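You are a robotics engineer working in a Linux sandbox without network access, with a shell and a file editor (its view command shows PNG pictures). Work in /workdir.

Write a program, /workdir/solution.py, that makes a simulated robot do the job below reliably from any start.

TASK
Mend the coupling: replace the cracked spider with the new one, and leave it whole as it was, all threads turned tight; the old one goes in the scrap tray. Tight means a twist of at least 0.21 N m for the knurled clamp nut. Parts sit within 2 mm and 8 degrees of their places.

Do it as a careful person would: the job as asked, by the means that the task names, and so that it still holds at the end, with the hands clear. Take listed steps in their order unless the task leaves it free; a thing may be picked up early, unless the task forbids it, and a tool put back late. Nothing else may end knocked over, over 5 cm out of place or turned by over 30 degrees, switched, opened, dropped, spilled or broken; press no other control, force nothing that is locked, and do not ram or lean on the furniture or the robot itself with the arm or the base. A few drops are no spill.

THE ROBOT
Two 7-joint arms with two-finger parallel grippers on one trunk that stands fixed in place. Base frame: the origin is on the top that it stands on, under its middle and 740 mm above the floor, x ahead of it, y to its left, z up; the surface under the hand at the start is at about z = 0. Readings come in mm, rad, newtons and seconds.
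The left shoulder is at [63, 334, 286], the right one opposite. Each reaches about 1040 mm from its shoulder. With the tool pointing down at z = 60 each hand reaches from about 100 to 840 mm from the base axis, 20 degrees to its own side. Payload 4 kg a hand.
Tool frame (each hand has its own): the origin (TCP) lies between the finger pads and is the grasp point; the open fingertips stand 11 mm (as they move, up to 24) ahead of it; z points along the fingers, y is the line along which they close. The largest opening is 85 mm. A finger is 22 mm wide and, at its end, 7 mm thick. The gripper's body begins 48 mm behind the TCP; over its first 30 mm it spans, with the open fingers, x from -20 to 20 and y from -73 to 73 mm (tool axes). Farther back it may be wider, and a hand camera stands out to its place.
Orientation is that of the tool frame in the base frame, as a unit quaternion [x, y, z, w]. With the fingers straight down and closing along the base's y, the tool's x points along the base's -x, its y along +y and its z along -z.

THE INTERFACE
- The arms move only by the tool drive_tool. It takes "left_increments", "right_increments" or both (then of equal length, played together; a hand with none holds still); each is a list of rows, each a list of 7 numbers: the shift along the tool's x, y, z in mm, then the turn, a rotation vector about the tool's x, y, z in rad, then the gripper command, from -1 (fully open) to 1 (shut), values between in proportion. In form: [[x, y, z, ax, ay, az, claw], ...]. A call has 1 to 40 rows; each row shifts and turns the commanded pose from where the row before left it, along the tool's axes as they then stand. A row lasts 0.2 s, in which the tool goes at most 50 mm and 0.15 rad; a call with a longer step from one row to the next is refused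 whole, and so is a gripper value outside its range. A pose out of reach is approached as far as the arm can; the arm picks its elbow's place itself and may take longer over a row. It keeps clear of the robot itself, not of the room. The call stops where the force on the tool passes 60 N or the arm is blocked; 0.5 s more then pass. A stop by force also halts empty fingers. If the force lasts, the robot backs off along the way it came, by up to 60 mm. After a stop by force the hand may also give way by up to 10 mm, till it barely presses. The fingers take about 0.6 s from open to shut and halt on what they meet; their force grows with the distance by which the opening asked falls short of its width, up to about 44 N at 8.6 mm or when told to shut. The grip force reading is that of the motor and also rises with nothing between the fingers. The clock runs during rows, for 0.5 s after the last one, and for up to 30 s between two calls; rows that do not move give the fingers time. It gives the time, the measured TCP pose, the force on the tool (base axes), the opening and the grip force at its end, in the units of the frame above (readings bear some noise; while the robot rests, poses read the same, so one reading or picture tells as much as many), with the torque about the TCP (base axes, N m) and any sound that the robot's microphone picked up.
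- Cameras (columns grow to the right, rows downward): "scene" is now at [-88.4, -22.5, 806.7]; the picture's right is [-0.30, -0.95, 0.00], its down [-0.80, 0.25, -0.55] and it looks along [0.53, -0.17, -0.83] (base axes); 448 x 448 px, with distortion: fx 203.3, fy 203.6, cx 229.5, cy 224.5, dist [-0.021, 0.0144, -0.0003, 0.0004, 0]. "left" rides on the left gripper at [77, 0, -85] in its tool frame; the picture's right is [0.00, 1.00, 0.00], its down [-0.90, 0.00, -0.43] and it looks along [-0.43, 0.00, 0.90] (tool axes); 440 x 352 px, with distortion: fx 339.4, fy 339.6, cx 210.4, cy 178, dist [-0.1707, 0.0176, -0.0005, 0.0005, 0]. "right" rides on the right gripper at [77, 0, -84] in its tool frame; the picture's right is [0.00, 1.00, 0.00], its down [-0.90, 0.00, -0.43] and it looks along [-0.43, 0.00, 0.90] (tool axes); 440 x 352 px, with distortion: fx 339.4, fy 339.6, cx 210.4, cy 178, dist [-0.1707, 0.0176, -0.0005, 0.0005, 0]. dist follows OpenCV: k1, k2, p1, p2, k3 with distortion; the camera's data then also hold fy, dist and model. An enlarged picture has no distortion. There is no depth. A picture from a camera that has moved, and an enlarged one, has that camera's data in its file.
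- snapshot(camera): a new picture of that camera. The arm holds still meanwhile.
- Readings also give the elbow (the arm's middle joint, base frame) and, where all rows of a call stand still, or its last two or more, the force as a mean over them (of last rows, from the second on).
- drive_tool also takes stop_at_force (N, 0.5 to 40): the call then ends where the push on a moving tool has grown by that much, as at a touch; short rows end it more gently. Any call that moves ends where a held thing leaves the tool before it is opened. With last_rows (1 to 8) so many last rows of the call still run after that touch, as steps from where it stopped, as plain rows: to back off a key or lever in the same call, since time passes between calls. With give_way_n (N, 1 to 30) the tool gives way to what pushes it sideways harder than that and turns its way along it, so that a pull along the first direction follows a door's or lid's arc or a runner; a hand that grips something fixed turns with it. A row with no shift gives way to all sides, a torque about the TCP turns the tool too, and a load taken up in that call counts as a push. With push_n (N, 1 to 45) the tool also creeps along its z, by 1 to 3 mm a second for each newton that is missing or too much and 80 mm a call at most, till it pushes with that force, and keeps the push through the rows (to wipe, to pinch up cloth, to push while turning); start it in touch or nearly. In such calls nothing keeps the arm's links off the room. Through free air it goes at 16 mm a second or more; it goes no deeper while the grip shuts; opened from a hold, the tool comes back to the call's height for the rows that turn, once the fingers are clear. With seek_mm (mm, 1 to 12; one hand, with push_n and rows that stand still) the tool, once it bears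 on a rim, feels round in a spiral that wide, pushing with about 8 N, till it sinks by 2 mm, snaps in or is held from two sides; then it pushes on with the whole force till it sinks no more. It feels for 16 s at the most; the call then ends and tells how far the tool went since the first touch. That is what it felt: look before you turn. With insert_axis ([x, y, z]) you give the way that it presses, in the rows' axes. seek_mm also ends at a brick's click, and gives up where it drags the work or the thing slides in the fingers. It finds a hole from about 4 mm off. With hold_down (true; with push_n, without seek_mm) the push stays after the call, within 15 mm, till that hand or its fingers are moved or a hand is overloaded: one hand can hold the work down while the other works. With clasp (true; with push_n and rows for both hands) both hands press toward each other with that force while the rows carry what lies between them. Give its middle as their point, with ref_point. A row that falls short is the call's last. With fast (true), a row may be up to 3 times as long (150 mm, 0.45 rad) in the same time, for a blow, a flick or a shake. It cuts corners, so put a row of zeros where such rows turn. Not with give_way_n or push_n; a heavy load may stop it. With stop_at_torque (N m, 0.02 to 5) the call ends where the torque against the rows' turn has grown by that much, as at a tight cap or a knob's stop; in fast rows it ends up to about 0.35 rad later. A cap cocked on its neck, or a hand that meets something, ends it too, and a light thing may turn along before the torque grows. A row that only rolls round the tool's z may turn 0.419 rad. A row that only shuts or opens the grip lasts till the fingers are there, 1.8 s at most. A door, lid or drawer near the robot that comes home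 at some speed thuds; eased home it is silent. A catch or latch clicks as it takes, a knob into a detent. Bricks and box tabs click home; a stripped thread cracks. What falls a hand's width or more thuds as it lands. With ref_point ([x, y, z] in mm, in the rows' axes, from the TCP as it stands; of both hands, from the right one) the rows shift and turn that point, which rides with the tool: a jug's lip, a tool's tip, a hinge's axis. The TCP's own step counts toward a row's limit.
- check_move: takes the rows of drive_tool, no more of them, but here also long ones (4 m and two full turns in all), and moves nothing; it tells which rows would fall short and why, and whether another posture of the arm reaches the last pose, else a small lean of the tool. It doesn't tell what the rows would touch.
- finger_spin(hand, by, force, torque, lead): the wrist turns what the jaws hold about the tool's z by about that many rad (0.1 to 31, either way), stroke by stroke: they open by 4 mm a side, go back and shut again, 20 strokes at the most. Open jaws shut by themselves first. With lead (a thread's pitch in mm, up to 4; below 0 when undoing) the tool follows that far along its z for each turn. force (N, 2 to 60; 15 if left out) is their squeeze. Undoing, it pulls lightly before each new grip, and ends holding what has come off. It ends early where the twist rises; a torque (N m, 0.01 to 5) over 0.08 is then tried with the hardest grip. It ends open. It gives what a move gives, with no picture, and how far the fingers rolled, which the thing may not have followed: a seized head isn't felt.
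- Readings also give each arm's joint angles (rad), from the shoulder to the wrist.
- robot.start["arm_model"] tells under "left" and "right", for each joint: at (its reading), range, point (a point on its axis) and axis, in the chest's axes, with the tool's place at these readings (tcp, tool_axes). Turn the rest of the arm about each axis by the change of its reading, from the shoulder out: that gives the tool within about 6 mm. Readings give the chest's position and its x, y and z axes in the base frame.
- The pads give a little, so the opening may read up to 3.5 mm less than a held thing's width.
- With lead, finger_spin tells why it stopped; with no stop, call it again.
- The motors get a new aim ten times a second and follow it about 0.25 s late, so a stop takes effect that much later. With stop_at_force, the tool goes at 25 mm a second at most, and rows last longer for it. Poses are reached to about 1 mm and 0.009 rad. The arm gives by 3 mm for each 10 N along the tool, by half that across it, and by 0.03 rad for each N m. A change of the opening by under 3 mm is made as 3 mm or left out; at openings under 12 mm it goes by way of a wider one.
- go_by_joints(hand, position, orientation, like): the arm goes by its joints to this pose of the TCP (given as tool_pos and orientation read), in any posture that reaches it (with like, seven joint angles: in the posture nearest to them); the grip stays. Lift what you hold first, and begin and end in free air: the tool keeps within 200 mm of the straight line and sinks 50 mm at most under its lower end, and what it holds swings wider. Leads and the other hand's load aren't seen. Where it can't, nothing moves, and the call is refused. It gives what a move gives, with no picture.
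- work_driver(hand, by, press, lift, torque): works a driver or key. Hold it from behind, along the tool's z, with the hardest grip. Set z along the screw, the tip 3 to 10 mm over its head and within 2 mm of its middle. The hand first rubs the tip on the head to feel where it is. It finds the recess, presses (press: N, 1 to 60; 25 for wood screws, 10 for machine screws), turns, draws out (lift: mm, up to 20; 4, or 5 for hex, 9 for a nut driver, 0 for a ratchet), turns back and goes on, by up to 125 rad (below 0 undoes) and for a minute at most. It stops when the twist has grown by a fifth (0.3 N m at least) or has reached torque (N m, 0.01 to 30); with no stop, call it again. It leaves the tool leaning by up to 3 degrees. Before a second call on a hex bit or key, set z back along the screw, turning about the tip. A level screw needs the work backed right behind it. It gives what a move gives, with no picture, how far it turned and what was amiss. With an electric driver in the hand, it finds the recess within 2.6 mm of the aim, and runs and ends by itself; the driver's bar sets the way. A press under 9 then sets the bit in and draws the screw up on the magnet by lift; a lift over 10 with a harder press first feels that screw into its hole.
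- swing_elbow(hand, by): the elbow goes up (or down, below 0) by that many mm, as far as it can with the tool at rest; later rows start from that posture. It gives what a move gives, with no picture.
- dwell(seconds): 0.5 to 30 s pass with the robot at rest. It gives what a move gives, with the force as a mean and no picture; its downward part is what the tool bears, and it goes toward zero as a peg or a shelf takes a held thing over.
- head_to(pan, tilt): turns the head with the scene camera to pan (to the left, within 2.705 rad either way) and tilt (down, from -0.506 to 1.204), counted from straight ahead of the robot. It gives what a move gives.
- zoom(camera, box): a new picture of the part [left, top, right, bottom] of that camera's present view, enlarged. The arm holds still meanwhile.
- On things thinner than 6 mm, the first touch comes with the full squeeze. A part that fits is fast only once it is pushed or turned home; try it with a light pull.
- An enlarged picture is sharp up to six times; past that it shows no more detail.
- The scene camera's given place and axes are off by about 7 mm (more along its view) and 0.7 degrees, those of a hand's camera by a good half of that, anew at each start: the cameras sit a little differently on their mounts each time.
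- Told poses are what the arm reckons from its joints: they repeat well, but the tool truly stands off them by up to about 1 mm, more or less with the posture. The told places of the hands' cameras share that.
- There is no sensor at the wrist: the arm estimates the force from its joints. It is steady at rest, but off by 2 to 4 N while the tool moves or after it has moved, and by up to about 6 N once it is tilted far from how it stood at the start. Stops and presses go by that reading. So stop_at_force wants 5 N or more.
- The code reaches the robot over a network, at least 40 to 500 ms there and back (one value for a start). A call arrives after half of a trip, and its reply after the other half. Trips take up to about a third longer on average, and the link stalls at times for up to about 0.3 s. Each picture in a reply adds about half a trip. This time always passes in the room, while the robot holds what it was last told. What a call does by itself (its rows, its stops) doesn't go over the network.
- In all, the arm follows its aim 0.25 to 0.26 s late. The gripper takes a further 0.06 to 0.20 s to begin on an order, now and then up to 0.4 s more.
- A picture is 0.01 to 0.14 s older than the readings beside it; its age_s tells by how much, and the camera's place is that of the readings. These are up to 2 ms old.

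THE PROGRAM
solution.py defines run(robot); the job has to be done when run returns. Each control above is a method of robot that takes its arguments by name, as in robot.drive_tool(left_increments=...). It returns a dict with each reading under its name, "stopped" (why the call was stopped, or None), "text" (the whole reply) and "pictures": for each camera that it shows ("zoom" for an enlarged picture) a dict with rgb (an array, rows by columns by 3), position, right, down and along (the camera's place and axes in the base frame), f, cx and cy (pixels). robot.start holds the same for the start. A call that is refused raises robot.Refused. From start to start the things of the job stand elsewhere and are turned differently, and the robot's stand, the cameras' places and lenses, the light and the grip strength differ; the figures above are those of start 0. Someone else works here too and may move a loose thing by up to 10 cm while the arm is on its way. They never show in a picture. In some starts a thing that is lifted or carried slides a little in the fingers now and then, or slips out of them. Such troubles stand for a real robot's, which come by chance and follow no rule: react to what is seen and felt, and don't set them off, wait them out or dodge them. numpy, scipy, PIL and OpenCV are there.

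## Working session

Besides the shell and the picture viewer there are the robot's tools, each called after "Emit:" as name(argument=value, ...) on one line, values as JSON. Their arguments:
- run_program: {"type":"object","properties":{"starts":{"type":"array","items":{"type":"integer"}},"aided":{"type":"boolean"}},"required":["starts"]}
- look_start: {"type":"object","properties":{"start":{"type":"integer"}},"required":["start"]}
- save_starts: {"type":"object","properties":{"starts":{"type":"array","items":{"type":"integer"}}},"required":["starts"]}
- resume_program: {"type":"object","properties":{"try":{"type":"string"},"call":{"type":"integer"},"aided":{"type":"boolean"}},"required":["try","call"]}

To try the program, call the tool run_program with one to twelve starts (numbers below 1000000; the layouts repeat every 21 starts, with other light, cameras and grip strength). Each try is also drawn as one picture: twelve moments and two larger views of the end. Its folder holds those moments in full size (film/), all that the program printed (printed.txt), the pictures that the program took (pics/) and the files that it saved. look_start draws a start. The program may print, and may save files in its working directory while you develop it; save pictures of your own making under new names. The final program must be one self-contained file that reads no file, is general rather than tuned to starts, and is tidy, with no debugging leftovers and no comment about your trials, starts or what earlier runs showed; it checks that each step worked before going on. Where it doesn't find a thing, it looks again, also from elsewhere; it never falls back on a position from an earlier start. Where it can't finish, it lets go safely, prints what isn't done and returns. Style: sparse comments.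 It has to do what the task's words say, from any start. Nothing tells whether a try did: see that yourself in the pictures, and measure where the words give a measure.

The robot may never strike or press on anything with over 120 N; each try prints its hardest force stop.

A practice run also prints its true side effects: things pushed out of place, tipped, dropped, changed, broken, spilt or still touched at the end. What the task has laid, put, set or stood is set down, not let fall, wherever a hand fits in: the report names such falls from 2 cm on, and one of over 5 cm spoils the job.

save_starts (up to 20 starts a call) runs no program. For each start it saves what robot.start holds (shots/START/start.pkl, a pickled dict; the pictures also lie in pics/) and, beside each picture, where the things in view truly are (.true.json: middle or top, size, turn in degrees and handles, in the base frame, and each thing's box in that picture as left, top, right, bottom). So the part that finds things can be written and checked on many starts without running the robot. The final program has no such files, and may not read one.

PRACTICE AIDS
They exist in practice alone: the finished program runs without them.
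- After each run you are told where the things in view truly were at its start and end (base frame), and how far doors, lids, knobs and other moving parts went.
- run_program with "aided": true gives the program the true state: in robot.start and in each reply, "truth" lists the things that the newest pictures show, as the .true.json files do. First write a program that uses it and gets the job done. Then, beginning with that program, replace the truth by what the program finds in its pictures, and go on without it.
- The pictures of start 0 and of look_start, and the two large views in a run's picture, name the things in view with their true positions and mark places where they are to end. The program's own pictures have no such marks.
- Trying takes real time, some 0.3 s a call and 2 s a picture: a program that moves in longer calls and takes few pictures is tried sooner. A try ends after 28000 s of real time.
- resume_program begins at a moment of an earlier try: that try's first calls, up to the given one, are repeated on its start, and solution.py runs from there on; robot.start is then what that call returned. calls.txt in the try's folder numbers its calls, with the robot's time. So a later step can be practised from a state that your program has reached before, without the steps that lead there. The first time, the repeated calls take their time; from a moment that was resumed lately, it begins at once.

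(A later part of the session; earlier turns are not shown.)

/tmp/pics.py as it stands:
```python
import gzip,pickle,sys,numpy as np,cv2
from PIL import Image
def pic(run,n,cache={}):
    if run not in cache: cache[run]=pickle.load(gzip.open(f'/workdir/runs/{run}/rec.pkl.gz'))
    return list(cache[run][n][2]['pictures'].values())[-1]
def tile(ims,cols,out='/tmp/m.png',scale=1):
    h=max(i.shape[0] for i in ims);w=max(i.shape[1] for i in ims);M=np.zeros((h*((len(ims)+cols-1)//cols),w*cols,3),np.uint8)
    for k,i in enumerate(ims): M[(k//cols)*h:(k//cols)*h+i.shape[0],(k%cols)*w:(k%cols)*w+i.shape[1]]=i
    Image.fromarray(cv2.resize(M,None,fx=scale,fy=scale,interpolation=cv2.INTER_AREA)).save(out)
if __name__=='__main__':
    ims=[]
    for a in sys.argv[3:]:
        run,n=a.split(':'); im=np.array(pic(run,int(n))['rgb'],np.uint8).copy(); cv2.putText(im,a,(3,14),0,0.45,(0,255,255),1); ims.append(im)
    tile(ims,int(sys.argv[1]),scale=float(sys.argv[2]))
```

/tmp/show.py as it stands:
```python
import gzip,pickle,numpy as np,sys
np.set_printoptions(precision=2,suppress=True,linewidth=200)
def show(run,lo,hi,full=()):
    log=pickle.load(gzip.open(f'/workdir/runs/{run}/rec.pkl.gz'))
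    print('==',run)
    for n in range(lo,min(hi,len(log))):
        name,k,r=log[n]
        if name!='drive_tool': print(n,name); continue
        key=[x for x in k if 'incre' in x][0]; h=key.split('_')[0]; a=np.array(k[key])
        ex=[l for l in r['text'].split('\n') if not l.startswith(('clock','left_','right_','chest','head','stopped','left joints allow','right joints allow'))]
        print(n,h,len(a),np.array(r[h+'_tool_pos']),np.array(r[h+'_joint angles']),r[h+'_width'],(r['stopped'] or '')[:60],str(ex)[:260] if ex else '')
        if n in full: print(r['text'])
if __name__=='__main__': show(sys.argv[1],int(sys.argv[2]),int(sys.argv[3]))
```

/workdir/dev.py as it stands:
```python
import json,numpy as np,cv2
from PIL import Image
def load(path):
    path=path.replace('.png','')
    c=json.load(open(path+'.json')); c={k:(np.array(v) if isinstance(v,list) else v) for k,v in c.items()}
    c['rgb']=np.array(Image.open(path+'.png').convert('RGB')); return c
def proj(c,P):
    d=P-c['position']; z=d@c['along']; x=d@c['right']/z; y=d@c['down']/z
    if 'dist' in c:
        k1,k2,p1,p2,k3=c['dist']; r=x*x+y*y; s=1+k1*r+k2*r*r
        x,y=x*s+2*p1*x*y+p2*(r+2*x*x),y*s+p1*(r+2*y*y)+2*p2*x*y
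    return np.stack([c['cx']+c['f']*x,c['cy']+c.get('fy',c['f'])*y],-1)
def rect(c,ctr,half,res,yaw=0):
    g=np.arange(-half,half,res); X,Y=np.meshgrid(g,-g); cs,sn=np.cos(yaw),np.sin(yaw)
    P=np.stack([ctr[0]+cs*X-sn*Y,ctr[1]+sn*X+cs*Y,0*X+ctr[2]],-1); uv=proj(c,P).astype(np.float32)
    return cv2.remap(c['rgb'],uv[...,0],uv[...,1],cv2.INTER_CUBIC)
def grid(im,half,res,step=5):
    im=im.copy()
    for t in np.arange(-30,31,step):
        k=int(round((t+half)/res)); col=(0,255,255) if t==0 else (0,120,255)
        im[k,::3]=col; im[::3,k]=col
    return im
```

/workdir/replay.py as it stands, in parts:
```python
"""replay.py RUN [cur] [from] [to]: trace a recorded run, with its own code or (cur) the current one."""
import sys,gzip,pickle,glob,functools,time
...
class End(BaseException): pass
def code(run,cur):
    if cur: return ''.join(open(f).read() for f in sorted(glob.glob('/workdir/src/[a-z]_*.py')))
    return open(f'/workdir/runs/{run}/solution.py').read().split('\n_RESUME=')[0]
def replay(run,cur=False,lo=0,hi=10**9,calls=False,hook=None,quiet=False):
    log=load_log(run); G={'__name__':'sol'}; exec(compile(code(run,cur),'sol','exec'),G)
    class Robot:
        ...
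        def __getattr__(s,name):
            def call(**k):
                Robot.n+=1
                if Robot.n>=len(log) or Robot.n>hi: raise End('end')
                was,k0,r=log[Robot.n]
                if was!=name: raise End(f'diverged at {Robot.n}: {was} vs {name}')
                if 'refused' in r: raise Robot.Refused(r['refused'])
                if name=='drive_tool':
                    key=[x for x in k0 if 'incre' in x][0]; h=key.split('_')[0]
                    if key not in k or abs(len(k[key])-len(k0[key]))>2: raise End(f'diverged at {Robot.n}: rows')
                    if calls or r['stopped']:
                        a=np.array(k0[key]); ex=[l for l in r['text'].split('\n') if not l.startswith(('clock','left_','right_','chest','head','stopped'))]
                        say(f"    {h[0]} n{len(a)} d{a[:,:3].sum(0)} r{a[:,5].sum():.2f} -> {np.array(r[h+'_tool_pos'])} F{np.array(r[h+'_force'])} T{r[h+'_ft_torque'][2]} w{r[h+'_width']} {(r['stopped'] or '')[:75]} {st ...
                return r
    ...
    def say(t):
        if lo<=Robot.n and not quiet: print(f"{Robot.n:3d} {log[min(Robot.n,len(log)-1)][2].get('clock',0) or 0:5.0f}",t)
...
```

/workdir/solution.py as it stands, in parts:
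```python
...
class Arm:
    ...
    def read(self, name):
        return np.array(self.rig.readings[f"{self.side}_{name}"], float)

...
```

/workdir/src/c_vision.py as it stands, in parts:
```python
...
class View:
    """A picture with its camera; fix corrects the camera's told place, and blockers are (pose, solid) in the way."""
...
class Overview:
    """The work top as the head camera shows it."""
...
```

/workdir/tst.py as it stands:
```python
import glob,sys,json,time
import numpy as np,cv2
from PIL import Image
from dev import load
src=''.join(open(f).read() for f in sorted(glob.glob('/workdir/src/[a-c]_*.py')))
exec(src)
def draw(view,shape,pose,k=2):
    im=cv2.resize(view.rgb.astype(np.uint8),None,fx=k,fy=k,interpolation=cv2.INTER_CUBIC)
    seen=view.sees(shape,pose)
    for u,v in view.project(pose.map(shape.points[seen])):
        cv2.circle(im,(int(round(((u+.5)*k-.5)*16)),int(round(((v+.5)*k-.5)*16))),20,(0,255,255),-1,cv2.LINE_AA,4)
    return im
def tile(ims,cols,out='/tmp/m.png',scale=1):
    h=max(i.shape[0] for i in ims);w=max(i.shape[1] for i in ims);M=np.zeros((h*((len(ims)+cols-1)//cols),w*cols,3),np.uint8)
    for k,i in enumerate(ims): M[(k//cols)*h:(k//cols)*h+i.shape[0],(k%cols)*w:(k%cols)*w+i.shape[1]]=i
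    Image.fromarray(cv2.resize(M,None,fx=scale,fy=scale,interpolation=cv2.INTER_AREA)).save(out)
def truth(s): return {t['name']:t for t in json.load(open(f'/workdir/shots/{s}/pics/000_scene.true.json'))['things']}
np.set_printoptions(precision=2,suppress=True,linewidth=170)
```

```bash
cd /workdir && python3 - <<'E'
s=open('replay.py').read()
s=s.replace("""    return open(f'/workdir/runs/{run}/solution.py').read().split('\\n_RESUME=')[0]""","""    t=open(f'/workdir/runs/{run}/solution.py').read()
    return t.split('\\n_RESUME=')[0]+(t.split(".get('clock'))\\n")[1] if '_RESUME=' in t else '')""")
s=s.replace("if calls or r['stopped']:","if calls or r['stopped'] and 'force on the tool changed' not in r['stopped'] or 'short' in r['text']:")
s=s.replace("'chest','head','stopped'))]","'chest','head','stopped','left joints','right joints'))]")
s=s.replace("                if name=='drive_tool':","                if name=='check_move' and 'short' in r['text']: say('    check: '+r['text'][:170])\n                if name=='drive_tool':")
open('replay.py','w').write(s)
E
time (for s in 15 25 39 18 10 14 22 26 34 29; do echo $s; done | xargs -P 2 -I{} sh -c "timeout 100 python3 replay.py 014_start{} 0 560 2>&1 | grep -v 'rated nut' > /tmp/r14_{}.txt"); for s in 15; do echo == $s; awk '$1>=138' /tmp/r14_$s.txt | head -130 | cut -c1-200; done
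```

```text
== 15
140     0   sightings new spider -> ([ 153.3 -309.9    0. ] y39.7 t0.0) TRUE [158.0, -310.0, 16.0] y-167.0 t18
143     0   measure new spider -> ([ 160.4 -310.     8.4] y42.6 t17.7, 0.94) TRUE [158.0, -310.0, 16.0] y-167.0 t18
145     0   best_grasp -> (left, [ 157.8 -309.    34.3] y-168.2 t11.9, 56.00)
145     0 calibrate left
146   286 !!! TROUBLE in calibrate: the left arm did not get where it should
Trouble: the left arm did not get where it should.
146   286 recover _
149   295 put_on new spider
149   295 fetch new spider right
149   295 pick new spider right
150     0     check: left hand would fall short: row 15, 16, 17 (row 15: the arm would meet the other arm; short by 41.0 mm and 0.0 rad; another posture of the arm reaches the last pose)
151     0   best_grasp -> (right, [ 161.7 -308.2   33.7] y-168.9 t35.1, 56.00)
154     0   measure new spider -> ([ 160.4 -310.     8.5] y42.8 t17.8, 0.99) TRUE [158.0, -310.0, 16.0] y-167.0 t18
154     0 close_in right new spider [ 161.7 -308.    33.8] y-168.9 t35.1 56.00
157   308 lift right
159   311 set_aside right right
159   311   free_spot -> [197.   3.]
159   311 set_down right [197.   3.   0.] _
162     0   measure new spider -> ([197.1   4.2  46.9] y149.8 t17.2, 1.00) TRUE [197.0, 4.0, 55.0] y-60.0 t18
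162     0   grip [-11.3   0.1 -22.9] y-150.0 t52.2
168   325 pick new spider right
169     0   best_grasp -> (right, [199.2  -0.8  29.3] y-59.9 t17.3, 56.00)
172     0   measure new spider -> ([192.6   8.3   0.5] y151.9 t0.2, 0.97) TRUE [193.0, 8.0, 8.0] y-58.0 t0
173     0   best_grasp -> (right, [192.6   8.3  23.1] y-58.1 t0.2, 56.00)
175     0   measure new spider -> ([192.8   7.9   0.3] y151.8 t0.5, 0.97) TRUE [193.0, 8.0, 8.0] y-58.0 t0
175     0 close_in right new spider [192.7   8.1  22.9] y-58.2 t0.5 56.00
178   340 lift right
180   344 slide_on right [..] 54.00
183     0   measure new spider -> ([ 295.5 -191.2  116. ] y111.6 t0.7, 0.92) TRUE [296.0, -191.0, 125.0] y-98.0 t1
183     0   grip [  0.9   0.2 -24.3] y-149.8 t0.3
184     0   refine lower hub -> ([ 300.  -156.6    0. ] y-98.3 t0.0, 0.93) TRUE [300.0, -156.0, 52.0] y-98.0 t0
188   359 check_seat right new spider
191     0   measure new spider -> ([ 299.8 -156.2   53.9] y-68.3 t0.4, 0.75) TRUE [300.0, -156.0, 62.0] y-98.0 t0
191     0 put_on hub
191     0 fetch hub right
191     0 pick hub right
192     0   best_grasp -> (right, [ 431.  -126.    46.6] y-135.0 t0.0, 42.00)
195     0   measure hub -> ([ 431.9 -125.6    0.4] y-44.2 t0.4, 0.93) TRUE [431.0, -126.0, 18.0] y-44.0 t0
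195     0 close_in right hub [ 432.2 -125.7   46.9] y-134.2 t0.4 42.00
198   374 lift right
200   377 slide_on right (0.00) 57.00
200   377   free_spot -> [ 431. -126.]
202   382 !!! TROUBLE in slide_on: the hub slipped out of the fingers
Trouble: the hub slipped out of the fingers.
202   382 recover _
203   384 put_on hub
203   384 fetch hub right
203   384 pick hub right
203   384 find hub
206     0   sightings hub -> ([ 387.  -252.5   34.8] y90.0 t180.0) TRUE [387.0, -253.0, 18.0] y-94.0 t180
209     0   measure hub -> ([ 387.1 -252.9   34.9] y-69.9 t179.6, 0.84) TRUE [387.0, -253.0, 18.0] y-94.0 t180
210     0   best_grasp -> (right, [ 391.1 -247.2   26.9] y-124.7 t35.0, 54.00)
213     0   measure hub -> ([ 387.4 -252.7   35.3] y49.7 t179.6, 0.90) TRUE [387.0, -253.0, 18.0] y-94.0 t180
213     0 close_in right hub [ 391.3 -247.    27.2] y-124.1 t35.6 54.00
216   409 lift right
218   412 set_aside right right
218   412   free_spot -> [ 431. -126.]
218   412 set_down right [ 431. -126.    0.] _
221     0   measure hub -> ([ 431.3 -143.2   65.3] y59.5 t89.7, 0.85) TRUE [431.0, -126.0, 66.0] y1.0 t89
221     0   grip [10.8  0.3  1.7] y149.8 t144.5
227   427 pick hub right
228     0   best_grasp -> (right, [430.8 -97.3  38.4] y-89.5 t35.0, 42.00)
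231     0   measure hub -> ([ 406.4 -107.6   26.9] y-36.4 t90.6, 0.29) TRUE [433.0, -77.0, 18.0] y-60.0 t180
231     0 find hub
235     0   sightings hub -> ([432.9 -76.5  34.8] y180.0 t180.0, [ 529.4 -237.    48.8] y0.0 t180.0, [ 530.8 -169.3   48.8] y-90.0 t180.0) TRUE [433.0, -77.0, 18.0] y-60.0 t180
238     0   measure hub -> ([433.  -76.9  34.9] y63.5 t179.5, 0.92) TRUE [433.0, -77.0, 18.0] y-60.0 t180
239     0   best_grasp -> (right, [434.9 -83.5  26.8] y105.2 t35.0, 54.00)
242     0   measure hub -> ([433.2 -76.7  35.1] y-172.7 t179.7, 0.79) TRUE [433.0, -77.0, 18.0] y-60.0 t180
242     0 close_in right hub [435.  -83.3  27.1] y104.9 t35.1 54.00
245   465 lift right
247   468 set_aside right right
247   468   free_spot -> [ 431. -126.]
247   468 set_down right [ 431. -126.    0.] _
250     0   measure hub -> ([ 430.9 -142.9   67.1] y15.4 t90.2, 0.74) TRUE [431.0, -125.0, 67.0] y180.0 t90
250     0   grip [9.6 0.  3.2] y105.4 t145.3
256   483 pick hub right
257     0   best_grasp -> (right, [430.9 -97.3  38.1] y-89.9 t35.0, 42.00)
260     0   measure hub -> ([ 434.7 -142.5   27.2] y12.2 t89.2, 0.81) TRUE [435.0, -125.0, 27.0] y-180.0 t90
261     0   best_grasp -> (right, [434.6 -96.3  39.3] y-89.8 t35.0, 42.00)
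263     0   measure hub -> ([ 434.6 -142.3   27.2] y8.9 t89.2, 0.80) TRUE [435.0, -125.0, 27.0] y-180.0 t90
263     0 close_in right hub [433.9 -96.2  39.2] y-91.0 t35.1 42.00
266   501 lift right
268   504 set_aside right right
268   504   free_spot -> [ 431. -126.]
268   504 set_down right [ 431. -126.    0.] _
271     0   measure hub -> ([ 431.6 -124.4   37.9] y42.8 t0.9, 0.73) TRUE [431.0, -125.0, 57.0] y-107.0 t1
271     0   grip [ 31.5  -0.3 -39.2] y144.7 t55.1
277   518 pick hub right
278     0   best_grasp -> (right, [ 431.  -126.    46.6] y-45.0 t0.1, 42.00)
281     0   measure hub -> ([ 431.2 -127.     0.4] y14.9 t0.5, 0.87) TRUE [432.0, -127.0, 18.0] y-105.0 t0
282     0   best_grasp -> (right, [ 431.3 -126.6   47. ] y-75.1 t0.5, 42.00)
284     0   measure hub -> ([ 431.3 -126.9    0.8] y13.2 t0.5, 0.88) TRUE [432.0, -127.0, 18.0] y-105.0 t0
284     0 look_for_screw right
287     0   measure hub -> ([ 431.8 -127.7    0.6] y15.7 t1.4, 0.81) TRUE [432.0, -127.0, 18.0] y-105.0 t0
290     0   measure hub -> ([ 432.2 -126.9    0.6] y13.3 t1.3, 0.84) TRUE [432.0, -127.0, 18.0] y-105.0 t0
293     0   measure hub -> ([ 431.5 -127.     0.2] y16.1 t0.3, 0.93) TRUE [432.0, -127.0, 18.0] y-105.0 t0
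296     0   measure hub -> ([ 431.1 -126.9    0.2] y15.5 t0.6, 0.85) TRUE [432.0, -127.0, 18.0] y-105.0 t0
297     0   best_grasp -> (right, [ 431.4 -126.6   46.8] y-74.5 t0.6, 42.00)
299     0   measure hub -> ([ 431.2 -126.9    0.7] y13.4 t0.5, 0.87) TRUE [432.0, -127.0, 18.0] y-105.0 t0
299     0 close_in right hub [ 431.3 -126.5   47.3] y-76.6 t0.5 42.00
302   565 lift right
304   567 slide_on right (0.00) 57.00
307     0   measure hub -> ([ 278.1 -183.3  116.9] y-37.7 t0.4, 0.93) TRUE [278.0, -183.0, 134.0] y-156.0 t1
307     0   grip [ -0.2   0.3 -47.3] y90.6 t0.4
308     0   refine new spider -> ([ 299.8 -156.    54. ] y-68.2 t0.0, 0.72) TRUE [300.0, -156.0, 62.0] y-98.0 t0
308     0   rated lower hub -> ([ 299.9 -156.6    0. ] y-98.3 t0.0, 0.91) TRUE [300.0, -156.0, 52.0] y-98.0 t0
312   582 check_seat right hub
315     0   measure hub -> ([ 299.7 -156.5   57.4] y-37.6 t0.6, 0.90) TRUE [300.0, -156.0, 75.0] y-157.0 t0
315     0 screw_on 
315     0 start_thread right
315     0 fetch nut right
315     0 pick nut right
316     0   best_grasp -> (right, [188.  -84.   26.4] y-105.0 t0.0, 31.20)
319     0   measure nut -> ([188.7 -83.5  -0. ] y15.0 t0.5, 0.98) TRUE [188.0, -83.0, 9.0] y69.0 t0
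319     0 close_in right nut [188.6 -83.7  26.5] y-105.0 t0.5 31.20
322   595 lift right
324   598 slide_on right [..] 99.50
324   598   free_spot -> [188. -84.]
326   602 !!! TROUBLE in slide_on: the nut slipped out of the fingers
Trouble: the nut slipped out of the fingers.
326   602 recover _
327   603 screw_on 
327   603 find nut
330     0   sightings nut -> ([ 186.2 -168.8   17. ] y0.0 t180.0) TRUE [186.0, -169.0, 9.0] y-80.0 t180
333     0   measure nut -> ([ 186.4 -169.5   17.1] y28.5 t179.5, 0.91) TRUE [186.0, -169.0, 9.0] y-80.0 t180
333     0 start_thread right
333     0 fetch nut right
333     0 pick nut right
334     0   best_grasp -> (right, [ 186.4 -160.8   26.1] y-89.8 t35.0, 31.20)
337     0   measure nut -> ([ 186.6 -169.6   17.1] y169.6 t179.6, 0.89) TRUE [186.0, -169.0, 9.0] y-80.0 t180
real	5m47.620s
user	10m57.024s
sys	0m16.894s
```

```bash
cd /workdir && python3 /tmp/pics.py 4 0.7 014_start15:{284,287,290,293,296,299,307,260}; for s in 15; do awk '$1>=337' /tmp/r14_$s.txt | head -60 | cut -c1-200; done; python3 /tmp/show.py 014_start15 144 149
```

```text
Trouble: the left arm did not get where it should.
Trouble: the hub slipped out of the fingers.
Trouble: the nut slipped out of the fingers.
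337     0   measure nut -> ([ 186.6 -169.6   17.1] y169.6 t179.6, 0.89) TRUE [186.0, -169.0, 9.0] y-80.0 t180
337     0 close_in right nut [ 186.5 -160.8   26. ] y-90.0 t35.2 31.20
340   626 lift right
342   629 set_aside right right
342   629   free_spot -> [188. -84.]
342   629 set_down right [188. -84.   0.] _
345     0   measure nut -> ([194.7 -86.3  61.6] y-104.8 t116.0, 0.93) TRUE [187.0, -84.0, 57.0] y8.0 t116
345     0   grip [  1.2   0.2 -12. ] y-90.5 t145.0
351   642 pick nut right
352     0   best_grasp -> (right, [185.8 -83.4  32. ] y-15.0 t0.0, 31.20)
355     0   measure nut -> ([174.1 -75.4  17.2] y-101.7 t179.3, 0.88)
356     0   best_grasp -> (right, [182.6 -73.   26. ] y-164.8 t35.0, 31.20)
358     0   measure nut -> ([174.  -75.5  17. ] y-13.8 t179.8, 0.92)
358     0 close_in right nut [182.7 -73.1  25.7] y-164.7 t35.8 31.20
361   662 lift right
363   665 set_aside right right
363   665   free_spot -> [188. -84.]
363   665 set_down right [188. -84.   0.] _
366     0   measure nut -> ([196.  -85.7  60.9] y105.0 t116.0, 0.93) TRUE [189.0, -84.0, 57.0] y99.0 t116
366     0   grip [  2.3  -0.1 -12.6] y120.6 t144.7
372   680 pick nut right
373     0   best_grasp -> (right, [185.8 -83.4  32. ] y-14.7 t0.0, 31.20)
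376     0   measure nut -> ([172.5 -74.1  17.2] y60.6 t179.4, 0.92) TRUE [172.0, -74.0, 9.0] y90.0 t180
377     0   best_grasp -> (right, [170.2 -65.7  26. ] y-75.0 t35.0, 31.20)
379     0   measure nut -> ([172.5 -74.1  17. ] y-49.4 t179.9, 0.89) TRUE [172.0, -74.0, 9.0] y90.0 t180
379     0 close_in right nut [170.3 -65.7  26. ] y-74.9 t34.6 31.20
382   698 lift right
384   700 set_aside right right
384   700   free_spot -> [188. -84.]
384   700 set_down right [188. -84.   0.] _
387     0   measure nut -> ([195.6 -86.7  62. ] y44.8 t117.0, 0.94) TRUE [188.0, -84.0, 58.0] y135.0 t117
387     0   grip [  1.5  -0.1 -11.9] y59.2 t145.7
393   714 pick nut right
394     0   best_grasp -> (right, [185.9 -83.4  32. ] y-15.5 t0.0, 31.20)
397     0   measure nut -> ([170.3 -77.   17.1] y20.0 t179.6, 0.94)
398     0   best_grasp -> (right, [170.3 -68.2  26. ] y-90.2 t35.0, 31.20)
400     0   measure nut -> ([170.3 -77.   17.1] y-127.3 t179.7, 0.90)
400     0 close_in right nut [170.4 -68.3  26. ] y-90.1 t35.1 31.20
403   732 lift right
405   735 set_aside right right
405   735   free_spot -> [188. -84.]
405   735 set_down right [188. -84.   0.] _
408     0   measure nut -> ([195.4 -86.1  61.3] y-30.6 t116.9, 0.93) TRUE [188.0, -84.0, 57.0] y-110.0 t117
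408     0   grip [  1.7   0.2 -11.6] y-15.4 t145.6
414   748 pick nut right
415     0   best_grasp -> (right, [185.9 -83.4  32. ] y-15.2 t0.0, 31.20)
418     0   measure nut -> ([175.  -75.7  17.1] y-1.4 t179.6, 0.91)
419     0   best_grasp -> (right, [172.7 -67.2  26. ] y-75.2 t35.0, 31.20)
421     0   measure nut -> ([175.1 -75.9  17.1] y99.0 t179.8, 0.88)
421     0 close_in right nut [172.9 -67.5  26. ] y-75.1 t35.0 31.20
424   765 lift right
426   768 set_aside right right
426   768   free_spot -> [188. -84.]
426   768 set_down right [188. -84.   0.] _
429     0   measure nut -> ([195.4 -85.6  61.8] y-89.9 t116.5, 0.93) TRUE [188.0, -83.0, 58.0] y-90.0 t117
429     0   grip [  1.7  -0.2 -12.3] y-75.3 t145.1
435   782 pick nut right
== 014_start15
144 right 21 [ 381.6 -505.9  329.5] [-0.77  0.15 -0.31  1.62  0.05  1.37 -0.43] 85.2  
145 check_move
146 left 40 [ 305.7 -157.6  148.1] [ 0.7   0.84 -0.79  1.35  0.6   1.2   1.87] 85.2  
147 left 5 [ 305.8 -157.4  165.3] [ 0.7   0.82 -0.8   1.33  0.59  1.23  1.88] 85.2  
148 left 4 [ 305.6 -157.6  240.6] [ 0.7   0.75 -0.83  1.2   0.53  1.41  1.93] 85.2  
```

View /tmp/m.png

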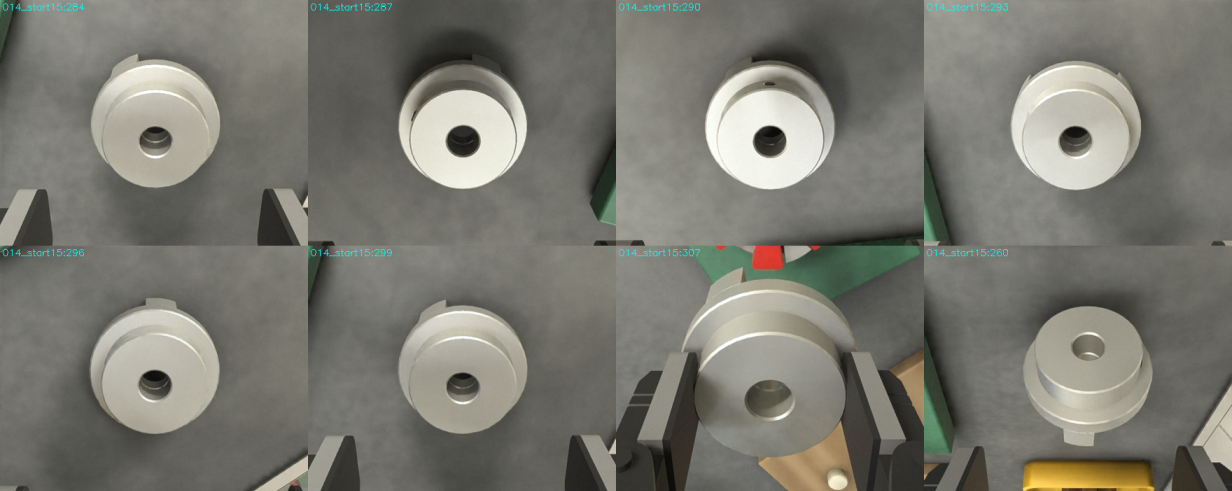

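```bash
cd /workdir && for s in 25 39 10; do echo == $s; awk '/TROUBLE in slide_on/{p=1} p' /tmp/r14_$s.txt | grep -v '^Trouble' | head -42 | cut -c1-220; done
```

```text
== 25
192   375 !!! TROUBLE in slide_on: the hub slipped out of the fingers
192   375 recover _
193   376 put_on hub
193   376 fetch hub right
193   376 pick hub right
193   376 find hub
196     0   sightings hub -> ([309.7  56.   14. ] y11.2 t0.0, [532.7 -92.7  34.8] y0.0 t180.0)
199     0   measure hub -> ([273.   68.7  35. ] y-20.3 t119.2, 0.00)
202     0   measure hub -> ([324.6  54.2  39. ] y37.5 t163.4, 0.00)
205     0   measure hub -> ([563.1 -82.5  18.7] y-149.2 t65.7, 0.54)
205     0 !!! TROUBLE in pick: the hub lies out of reach
205     0 recover _
206   415 put_on hub
206   415 fetch hub right
206   415 pick hub right
206   415 !!! TROUBLE in pick: the hub lies out of reach
206   415 recover _
206   415 put_on hub
206   415 fetch hub right
206   415 pick hub right
206   415 !!! TROUBLE in pick: the hub lies out of reach
206   415 recover _
206   415 put_on hub
206   415 fetch hub right
206   415 pick hub right
206   415 !!! TROUBLE in pick: the hub lies out of reach
206   415 recover _
206   415 put_on hub
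206   415 fetch hub right
206   415 pick hub right
206   415 !!! TROUBLE in pick: the hub lies out of reach
206   415 recover _
206   415 put_on hub
206   415 fetch hub right
206   415 pick hub right
206   415 !!! TROUBLE in pick: the hub lies out of reach
206   415 recover _
206   415 put_on hub
206   415 fetch hub right
206   415 pick hub right
206   415 !!! TROUBLE in pick: the hub lies out of reach
Not done: fit the hub; tighten the nut.
== 39
198   432 !!! TROUBLE in slide_on: the hub slipped out of the fingers
198   432 recover _
199   434 put_on hub
199   434 fetch hub right
199   434 pick hub right
199   434 find hub
202     0   sightings hub -> ([225.5 102.   34.8] y90.0 t180.0, [200.2  74.   34.8] y180.0 t180.0, [266.7 107.   34.8] y0.0 t180.0) TRUE [413.0, -185.0, 25.0] y13.0 t155
205     0   measure hub -> ([214.  116.5  46.6] y-93.3 t105.8, 0.51) TRUE [413.0, -185.0, 25.0] y13.0 t155
206     0   best_grasp -> (right, [257.2 107.   48. ] y167.7 t35.0, 42.00)
209     0   measure hub -> ([239.5 134.7  59. ] y-81.7 t139.6, 0.51) TRUE [413.0, -185.0, 25.0] y13.0 t155
210     0   best_grasp -> (right, [257.6 130.8  55.2] y167.8 t35.0, 54.00)
213     0   measure hub -> ([245.7 142.5  63.9] y-84.1 t137.0, 0.52) TRUE [413.0, -185.0, 25.0] y13.0 t155
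214     0   best_grasp -> (right, [264.3 138.4  60.7] y167.7 t35.0, 54.00)
216     0   measure hub -> ([243.5 142.4  62.5] y-86.9 t136.7, 0.47) TRUE [413.0, -185.0, 25.0] y13.0 t155
216     0 find hub
220     0   sightings hub -> ([135.2 117.2   0. ] y68.5 t0.0, [262.   86.4   0. ] y107.9 t0.0, [233.8 106.5  62. ] y38.8 t0.0) TRUE [413.0, -185.0, 25.0] y13.0 t155
223     0   measure hub -> ([174.8 106.5  44.6] y30.3 t71.2, 0.48) TRUE [413.0, -185.0, 25.0] y13.0 t155
226     0   measure hub -> ([137.6 108.5  33.8] y26.9 t107.5, 0.40) TRUE [413.0, -185.0, 25.0] y13.0 t155
229     0   measure hub -> ([246.3  91.5  31.8] y57.4 t106.0, 0.56) TRUE [413.0, -185.0, 25.0] y13.0 t155
230     0   best_grasp -> (right, [265.9  91.3  38.6] y179.4 t11.5, 54.00)
233     0   measure hub -> ([252.4  99.1  45.7] y47.7 t119.9, 0.59) TRUE [413.0, -185.0, 25.0] y13.0 t155
234     0   best_grasp -> (right, [273.5  98.8  47.4] y179.4 t27.5, 54.00)
236     0   measure hub -> ([259.1  93.1  55.4] y18.1 t138.4, 0.61) TRUE [413.0, -185.0, 25.0] y13.0 t155
237     0   best_grasp -> (right, [277.5  89.3  51.9] y168.2 t35.0, 54.00)
239     0   measure hub -> ([262.4  71.9  57.3] y3.3 t143.8, 0.60) TRUE [413.0, -185.0, 25.0] y13.0 t155
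240     0   best_grasp -> (right, [279.5  68.1  52.7] y167.4 t35.0, 54.00)
== 10
182   343 !!! TROUBLE in slide_on: the hub slipped out of the fingers
182   343 recover _
183   345 put_on hub
183   345 fetch hub right
183   345 pick hub right
183   345 find hub
185   347     r n11 d[-12.4   8.9 -93.3] r0.00 -> [205.6 193.2 233.7] F[ 0.3  1.  -1.6] T-0.09 w85.1  ['right hand out of reach, approached as far as the arm can: row 3 (row 3: joint 6 at its end (1 is at the shoulder); 
185   347 !!! TROUBLE in find: the right arm did not get where it should
185   347 recover _
187   354 put_on hub
187   354 fetch hub right
187   354 pick hub right
187   354 find hub
190     0   sightings hub -> ([184.3 174.9  34.8] y45.0 t180.0) TRUE [185.0, 176.0, 27.0] y-155.0 t135
193     0   measure hub -> ([189.6 180.2  41. ] y49.0 t154.0, 0.52) TRUE [185.0, 176.0, 27.0] y-155.0 t135
194     0   best_grasp -> (right, [182.9 167.9  34.5] y-116.8 t37.4, 54.00)
197     0   measure hub -> ([188.3 181.5  43.1] y87.4 t157.8, 0.41) TRUE [185.0, 176.0, 27.0] y-155.0 t135
197     0 find hub
201     0   sightings hub -> ([184.3 175.4  34.8] y0.0 t180.0) TRUE [185.0, 176.0, 27.0] y-155.0 t135
204     0   measure hub -> ([189.7 180.7  41.1] y52.1 t153.8, 0.50) TRUE [185.0, 176.0, 27.0] y-155.0 t135
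207     0   measure hub -> ([186.5 187.8  39.9] y129.4 t135.8, 0.94) TRUE [185.0, 176.0, 27.0] y-155.0 t135
208     0   best_grasp -> (right, [183.8 168.5  36.9] y-97.9 t35.5, 54.00)
211     0   measure hub -> ([186.6 187.8  40. ] y130.3 t135.6, 0.79) TRUE [185.0, 176.0, 27.0] y-155.0 t135
211     0 close_in right hub [183.9 168.5  37. ] y-98.0 t35.4 54.00
214   421 lift right
216   424 set_aside right right
216   424   free_spot -> [155. 228.]
216   424 set_down right [155. 228.   0.] _
219     0   measure hub -> ([165.7 216.1  63.9] y1.1 t65.4, 0.84) TRUE [155.0, 228.0, 71.0] y22.0 t66
219     0   grip [-18.1   0.2  -9. ] y-132.0 t100.4
225   438 pick hub right
226     0   best_grasp -> (right, [142.6 241.7  54. ] y132.1 t0.0, 42.00)
229     0   measure hub -> ([134.4 253.4  33.4] y-134.2 t114.2, 0.00) TRUE [114.0, 277.0, 18.0] y51.0 t180
229     0 find hub
231     0     check: right hand would fall short: row 2 (row 2: the arm would meet the other arm; short by 74.0 mm and 0.0 rad; another posture of the arm reaches the last pose)
232     0     check: right hand would fall short: row 1, 2 (row 1: the arm would meet the other arm; short by 13.0 mm and 0.0 rad; another posture of the arm reaches the last pose)
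233     0     check: right hand would fall short: row 1, 2 (row 1: the arm would meet the other arm; short by 13.0 mm and 0.0 rad; another posture of the arm reaches the last pose)
234     0     check: right hand would fall short: row 1, 2 (row 1: the arm would meet the other arm; short by 13.0 mm and 0.0 rad; another posture of the arm reaches the last pose)
235     0     check: right hand would fall short: row 1, 2 (row 1: the arm would meet the other arm; short by 13.0 mm and 0.0 rad; another posture of the arm reaches the last pose)
236     0     check: right hand would fall short: row 1, 2, 3, 5, 6, 7, 8, 9, 10, 11, 12, 13, 14, 15, 16 (row 1: the arm would meet the other arm; short by 13.0 mm and 0.0 rad; another postur
237     0     check: right hand would fall short: row 1, 2, 3 (row 1: the arm would meet the other arm; short by 13.0 mm and 0.0 rad; another posture of the arm reaches the last pose)
```

```bash
cd /workdir && ls runs/014_start25/film | head -20; python3 /tmp/pics.py 4 0.7 014_start25:{196,199,205} 014_start39:{202,205} 014_start10:{190,193,207}; for s in 18; do echo == $s; awk '/TROUBLE/{p=1} p' /tmp/r14_$s.txt | grep -v '^Trouble' | head -120 | cut -c1-200; done
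```

```text
00_0s.png
01_24s.png
02_45s.png
03_73s.png
04_100s.png
05_136s.png
06_162s.png
07_201s.png
08_236s.png
09_296s.png
10_348s.png
11_423s.png
== 18
190   350 !!! TROUBLE in lift: the right arm did not get where it should
190   350 recover _
191   351     r n24 d[  -1.2    0.  -111.7] r0.00 -> [282.9 -25.3  70.7] F[0.  1.4 0.3] T-0.19 w34.0 stopped in row 5 (right hand): the held thing left the tool; the commanded  
191   351 !!! TROUBLE in recover: the new spider slipped out of the fingers
191   351 recover _
193   357 put_on new spider
193   357 fetch new spider right
193   357 pick new spider right
193   357 find new spider
197     0   sightings new spider -> ([281.6 -20.7   0. ] y41.1 t0.0) TRUE [282.0, -21.0, 8.0] y131.0 t0
200     0   measure new spider -> ([282.3 -20.4   0.1] y41.1 t0.2, 0.97) TRUE [282.0, -21.0, 8.0] y131.0 t0
201     0   best_grasp -> (right, [282.2 -20.4  22.7] y131.1 t0.2, 56.00)
204     0   measure new spider -> ([282.2 -20.6   0.1] y41.0 t0.2, 0.98) TRUE [282.0, -21.0, 8.0] y131.0 t0
204     0 close_in right new spider [282.1 -20.6  22.7] y131.0 t0.2 56.00
207   379 lift right
209   382 slide_on right [..] 54.00
212     0   measure new spider -> ([160.6 134.9 117.2] y47.8 t0.9, 0.97) TRUE [161.0, 134.0, 126.0] y138.0 t0
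212     0   grip [  0.1  -0.  -23.2] y-89.8 t1.1
213     0   refine lower hub -> ([186.2 110.4   0. ] y-102.4 t0.0, 0.81) TRUE [186.0, 110.0, 52.0] y-102.0 t0
217   396 check_seat right new spider
220     0   measure new spider -> ([187.3 110.6  54. ] y-72.5 t0.2, 0.86) TRUE [187.0, 110.0, 62.0] y137.0 t0
220     0 put_on hub
220     0 fetch hub right
220     0 pick hub right
221     0   best_grasp -> (right, [380.  -21.   46.6] y-165.0 t0.0, 42.00)
224     0   measure hub -> ([380.6 -21.2   0.3] y-75.8 t0.3, 0.93) TRUE [380.0, -21.0, 18.0] y-75.0 t0
224     0 close_in right hub [380.7 -21.1  46.9] y-165.8 t0.3 42.00
227   409 lift right
229   412 slide_on right (0.00) 57.00
229   412   free_spot -> [380. -21.]
231   416 !!! TROUBLE in slide_on: the hub slipped out of the fingers
231   416 recover _
232   418 put_on hub
232   418 fetch hub right
232   418 pick hub right
232   418 find hub
235     0   sightings hub -> ([431.2  24.   34.8] y180.0 t180.0, [ 493.1 -107.3   34.8] y90.0 t180.0) TRUE [431.0, 23.0, 18.0] y-140.0 t180
238     0   measure hub -> ([431.5  23.3  35.3] y52.3 t179.6, 0.84) TRUE [431.0, 23.0, 18.0] y-140.0 t180
239     0   best_grasp -> (right, [424.8  23.9  27.2] y-5.1 t35.0, 54.00)
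242     0   measure hub -> ([430.7  23.4  35.4] y-81.8 t179.6, 0.79) TRUE [431.0, 23.0, 18.0] y-140.0 t180
242     0 close_in right hub [423.9  24.   27.4] y-5.6 t35.0 54.00
245   446 lift right
247   449 set_aside right right
247   449   free_spot -> [380. -21.]
247   449 set_down right [380. -21.   0.] _
250     0   measure hub -> ([379.2 -37.7  65.1] y-136.2 t89.9, 0.80) TRUE [379.0, -20.0, 66.0] y180.0 t90
250     0   grip [10.9 -0.   1.1] y-46.5 t145.0
256   463 pick hub right
257     0   best_grasp -> (right, [379.7   7.7  38.5] y-89.4 t35.0, 42.00)
260     0   measure hub -> ([377.  -37.1  27.2] y-129.7 t89.4, 0.85) TRUE [376.0, -20.0, 27.0] y-179.0 t90
261     0   best_grasp -> (right, [376.5   9.1  39.1] y-89.4 t35.0, 42.00)
263     0   measure hub -> ([376.9 -37.1  27.4] y-133.6 t89.5, 0.86) TRUE [376.0, -20.0, 27.0] y-179.0 t90
263     0 close_in right hub [375.5   9.   39.2] y-90.6 t35.2 42.00
266   480 lift right
268   483 set_aside right right
268   483   free_spot -> [380. -21.]
268   483 set_down right [380. -21.   0.] _
271     0   measure hub -> ([380.4 -19.2  36.6] y-115.3 t1.0, 0.72) TRUE [379.0, -20.0, 56.0] y-142.0 t1
271     0   grip [ 31.4   0.7 -40.5] y-20.3 t53.8
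277   496 pick hub right
278     0   best_grasp -> (right, [380.  -21.   46.6] y150.0 t0.0, 42.00)
281     0   measure hub -> ([380.3 -22.4   0.6] y-146.6 t1.4, 0.85) TRUE [380.0, -22.0, 18.0] y-147.0 t0
282     0   best_grasp -> (right, [379.2 -22.4  47.2] y123.4 t1.4, 42.00)
284     0   measure hub -> ([380.4 -22.5   0.7] y-146.8 t1.5, 0.76) TRUE [380.0, -22.0, 18.0] y-147.0 t0
284     0 close_in right hub [379.8 -23.5  47.2] y123.2 t1.5 42.00
287   514 lift right
289   517 slide_on right (0.00) 57.00
292     0   measure hub -> ([162.5  84.4 117.8] y-42.4 t0.6, 0.93) TRUE [162.0, 84.0, 135.0] y-43.0 t1
292     0   grip [  0.5   0.7 -47.3] y90.0 t1.2
293     0   refine new spider -> ([187.3 110.6  54. ] y-72.4 t0.0, 0.83) TRUE [187.0, 110.0, 62.0] y137.0 t0
293     0   rated lower hub -> ([186.3 110.5   0. ] y-102.4 t0.0, 0.84) TRUE [186.0, 110.0, 52.0] y-102.0 t0
297   533 check_seat right hub
300     0   measure hub -> ([185.9 110.6  57.5] y-43.8 t0.5, 0.89) TRUE [185.0, 110.0, 75.0] y-43.0 t0
300     0 screw_on 
300     0 start_thread right
300     0 fetch nut right
300     0 pick nut right
301     0   best_grasp -> (right, [167.  -24.   26.4] y-135.0 t0.0, 31.20)
304     0   measure nut -> ([166.8 -23.8  -0. ] y-60.0 t0.4, 0.98) TRUE [167.0, -24.0, 9.0] y-45.0 t0
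304     0 close_in right nut [166.7 -24.   26.5] y-135.0 t0.4 31.20
307   545 lift right
309   548 slide_on right [..] 99.50
309   548   free_spot -> [167. -24.]
311   553 !!! TROUBLE in slide_on: the nut slipped out of the fingers
311   553 recover _
312   554 screw_on 
312   554 find nut
315     0   sightings nut -> ()
320     0   sightings nut -> ([300.2 163.   14. ] y0.0 t0.0)
323     0   measure nut -> ([303.8 144.8  33.9] y0.0 t65.2, 0.79)
323     0 start_thread right
323     0 fetch nut right
323     0 pick nut right
324     0   best_grasp -> (right, [288.8 144.9  56.2] y-0.2 t0.0, 31.20)
327     0   measure nut -> ([267.5 128.5  48.6] y0.3 t67.1, 0.82)
328     0   best_grasp -> (right, [286.  128.4  70.1] y179.6 t11.5, 31.20)
330     0   measure nut -> ([289.5 131.9  61.7] y-13.7 t123.6, 0.59)
330     0 find nut
334     0   sightings nut -> ([292.5 166.8  17. ] y0.0 t180.0, [295.5  53.2  31. ] y0.0 t180.0, [375.7 164.1   0. ] y0.0 t0.0)
337     0   measure nut -> ([312.4 161.   15.4] y179.0 t86.4, 0.78)
338     0   best_grasp -> (right, [312.5 175.7  31.6] y-90.5 t0.0, 31.20)
341     0   measure nut -> ([307.  185.8  11.6] y177.8 t62.2, 0.00)
341     0 find nut
345     0   sightings nut -> ([375.9 164.   31. ] y0.0 t180.0, [294.4 162.1   0. ] y0.0 t0.0)
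348     0   measure nut -> ([402.6 150.7  49.2] y-0.7 t75.1, 0.77)
349     0   best_grasp -> (right, [381.1 150.9  67.9] y-0.4 t20.1, 31.20)
352     0   measure nut -> ([385.  149.7  47.7] y-26.2 t122.3, 0.48)
352     0 find nut
356     0   sightings nut -> ([534.8  40.7  31. ] y0.0 t180.0, [295.7 158.6   0. ] y0.0 t0.0, [296.9  47.5  17. ] y0.0 t180.0)
359     0   measure nut -> ([294.6 139.4  13.4] y-0.0 t66.4, 0.79)
360     0   best_grasp -> (right, [279.5 139.5  35.3] y179.7 t0.0, 31.20)
363     0   measure nut -> ([293.3 139.3  11.8] y-0.1 t63.5, 0.74)
363     0 close_in right nut [279.3 139.4  34.5] y179.6 t3.0 31.20
367     0   best_grasp -> (right, [271.9 144.4  32.9] y-161.2 t32.8, 31.20)
369     0   measure nut -> ([279.6 127.7  18. ] y-2.1 t98.5, 0.73)
370     0   best_grasp -> (right, [304.6 124.1  30.2] y-177.6 t37.6, 31.20)
372     0   measure nut -> ([291.2 123.4  11. ] y-1.9 t31.8, 0.79)
373     0   best_grasp -> (right, [281.4 129.7  38.6] y-142.1 t24.6, 31.20)
375     0   measure nut -> ([295.1 121.9  14.8] y-1.9 t66.6, 0.72)
376     0   best_grasp -> (right, [279.5 118.4  36.2] y173.5 t13.7, 31.20)
```

View /tmp/m.png

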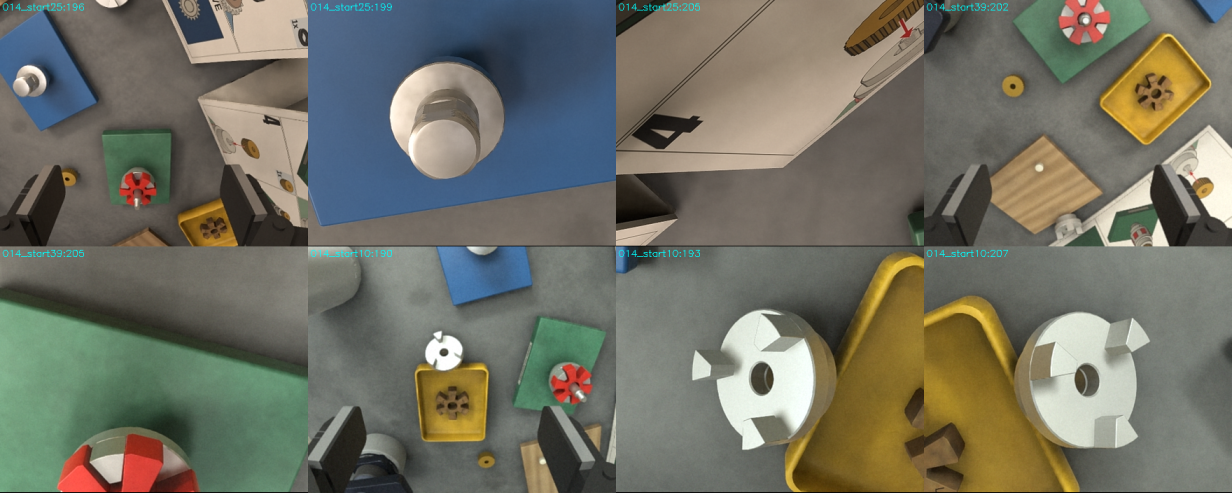

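View /workdir/runs/014_start25/film.png

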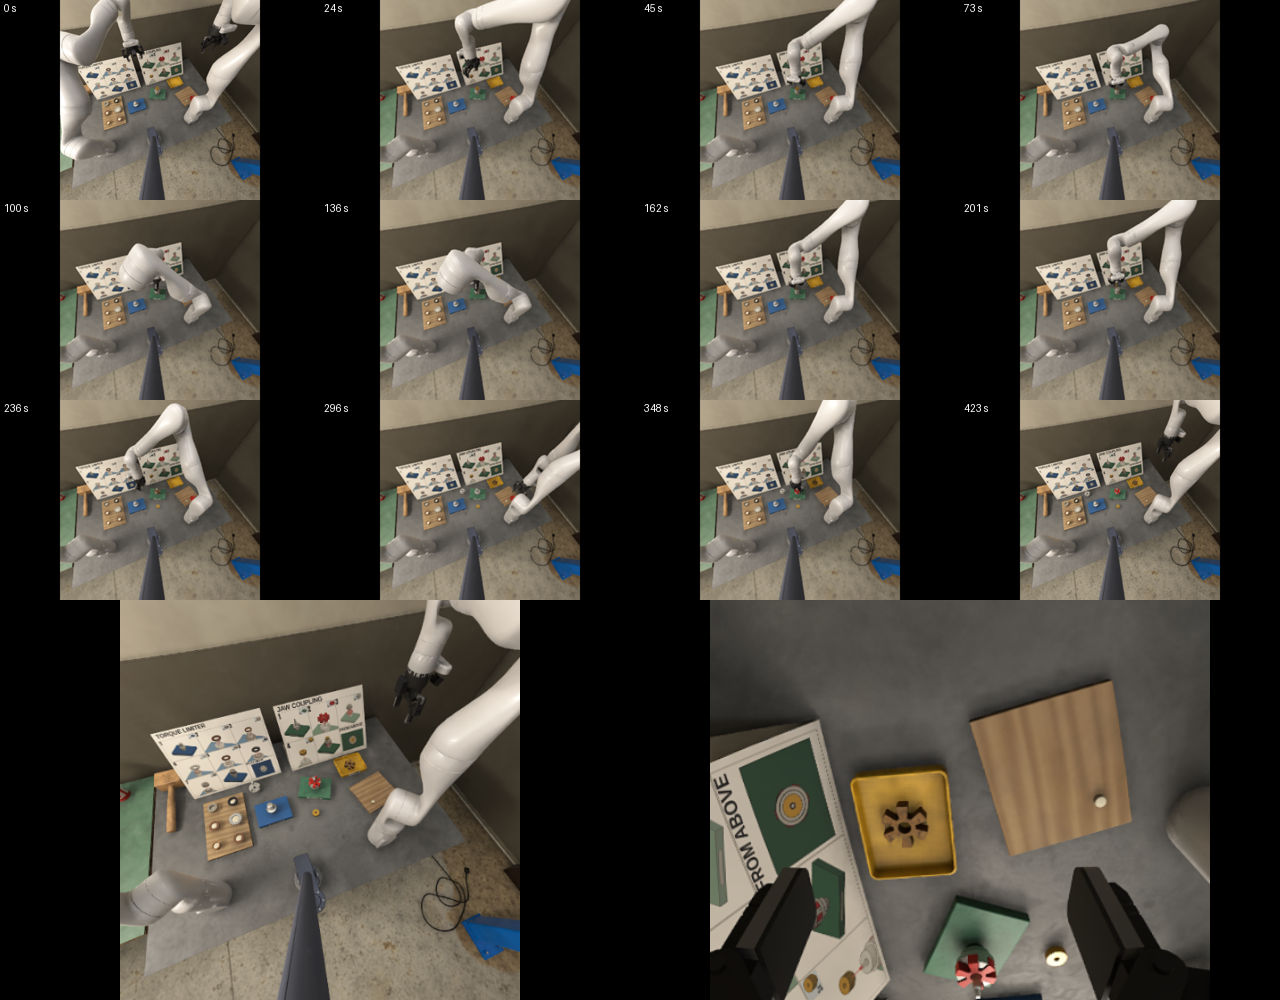

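```bash
cd /workdir && cat > /tmp/td.py <<'E'
import sys; sys.path[:0]=['/workdir','/tmp']
from tst import *
import gzip,pickle,os
if not os.path.exists('/workdir/scenes.pkl'):
    S={}
    for run in sorted(os.listdir('/workdir/runs')):
        if run[:3] not in ('012','014'): continue
        log=pickle.load(gzip.open(f'/workdir/runs/{run}/rec.pkl.gz'))
        S[run]=[(n,{k:(np.uint8(v) if k=='rgb' else v) for k,v in r['pictures']['scene'].items()},r.get('truth',[])) for n,(name,k,r) in enumerate(log) if name=='snapshot' and k['camera']=='scene'][:18]
    pickle.dump(S,open('/workdir/scenes.pkl','wb'))
S=pickle.load(open('/workdir/scenes.pkl','rb'))
print({k:[x[0] for x in v] for k,v in S.items()})
ims=[]
for run,i in [('012_start25',3),('012_start34',5),('014_start18',1),('014_start39',1)]:
    if len(S[run])<=i: continue
    a,b=(Overview(View(S[run][k][1])).plan for k in (0,i))
    d=np.log((b.rgb+25)/(a.rgb+25))
    ims+= [np.uint8(b.rgb),np.uint8(np.clip(128+300*d,0,255))]
tile(ims,8,scale=0.9)
E
python3 /tmp/td.py
```

```text
{'012_start25': [7, 111, 120, 134, 149, 163, 178, 192, 219, 235, 257, 272], '012_start29': [7, 111, 120, 145, 158, 175, 191, 205, 216, 234, 250], '012_start30': [7, 111, 120, 134, 148, 162, 176], '012_start33': [7, 111, 120, 134, 149, 163, 178, 192, 214, 229, 243, 258], '012_start34': [7, 111, 120, 134, 148, 163, 177, 204, 227, 245, 262], '012_start39': [7, 111, 120, 134, 148, 164, 180, 202, 218, 240], '014_start10': [5, 254, 326, 427], '014_start14': [5], '014_start15': [5], '014_start18': [5, 317], '014_start22': [5, 426], '014_start25': [5], '014_start26': [5, 356], '014_start29': [5], '014_start34': [5], '014_start39': [5]}
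```

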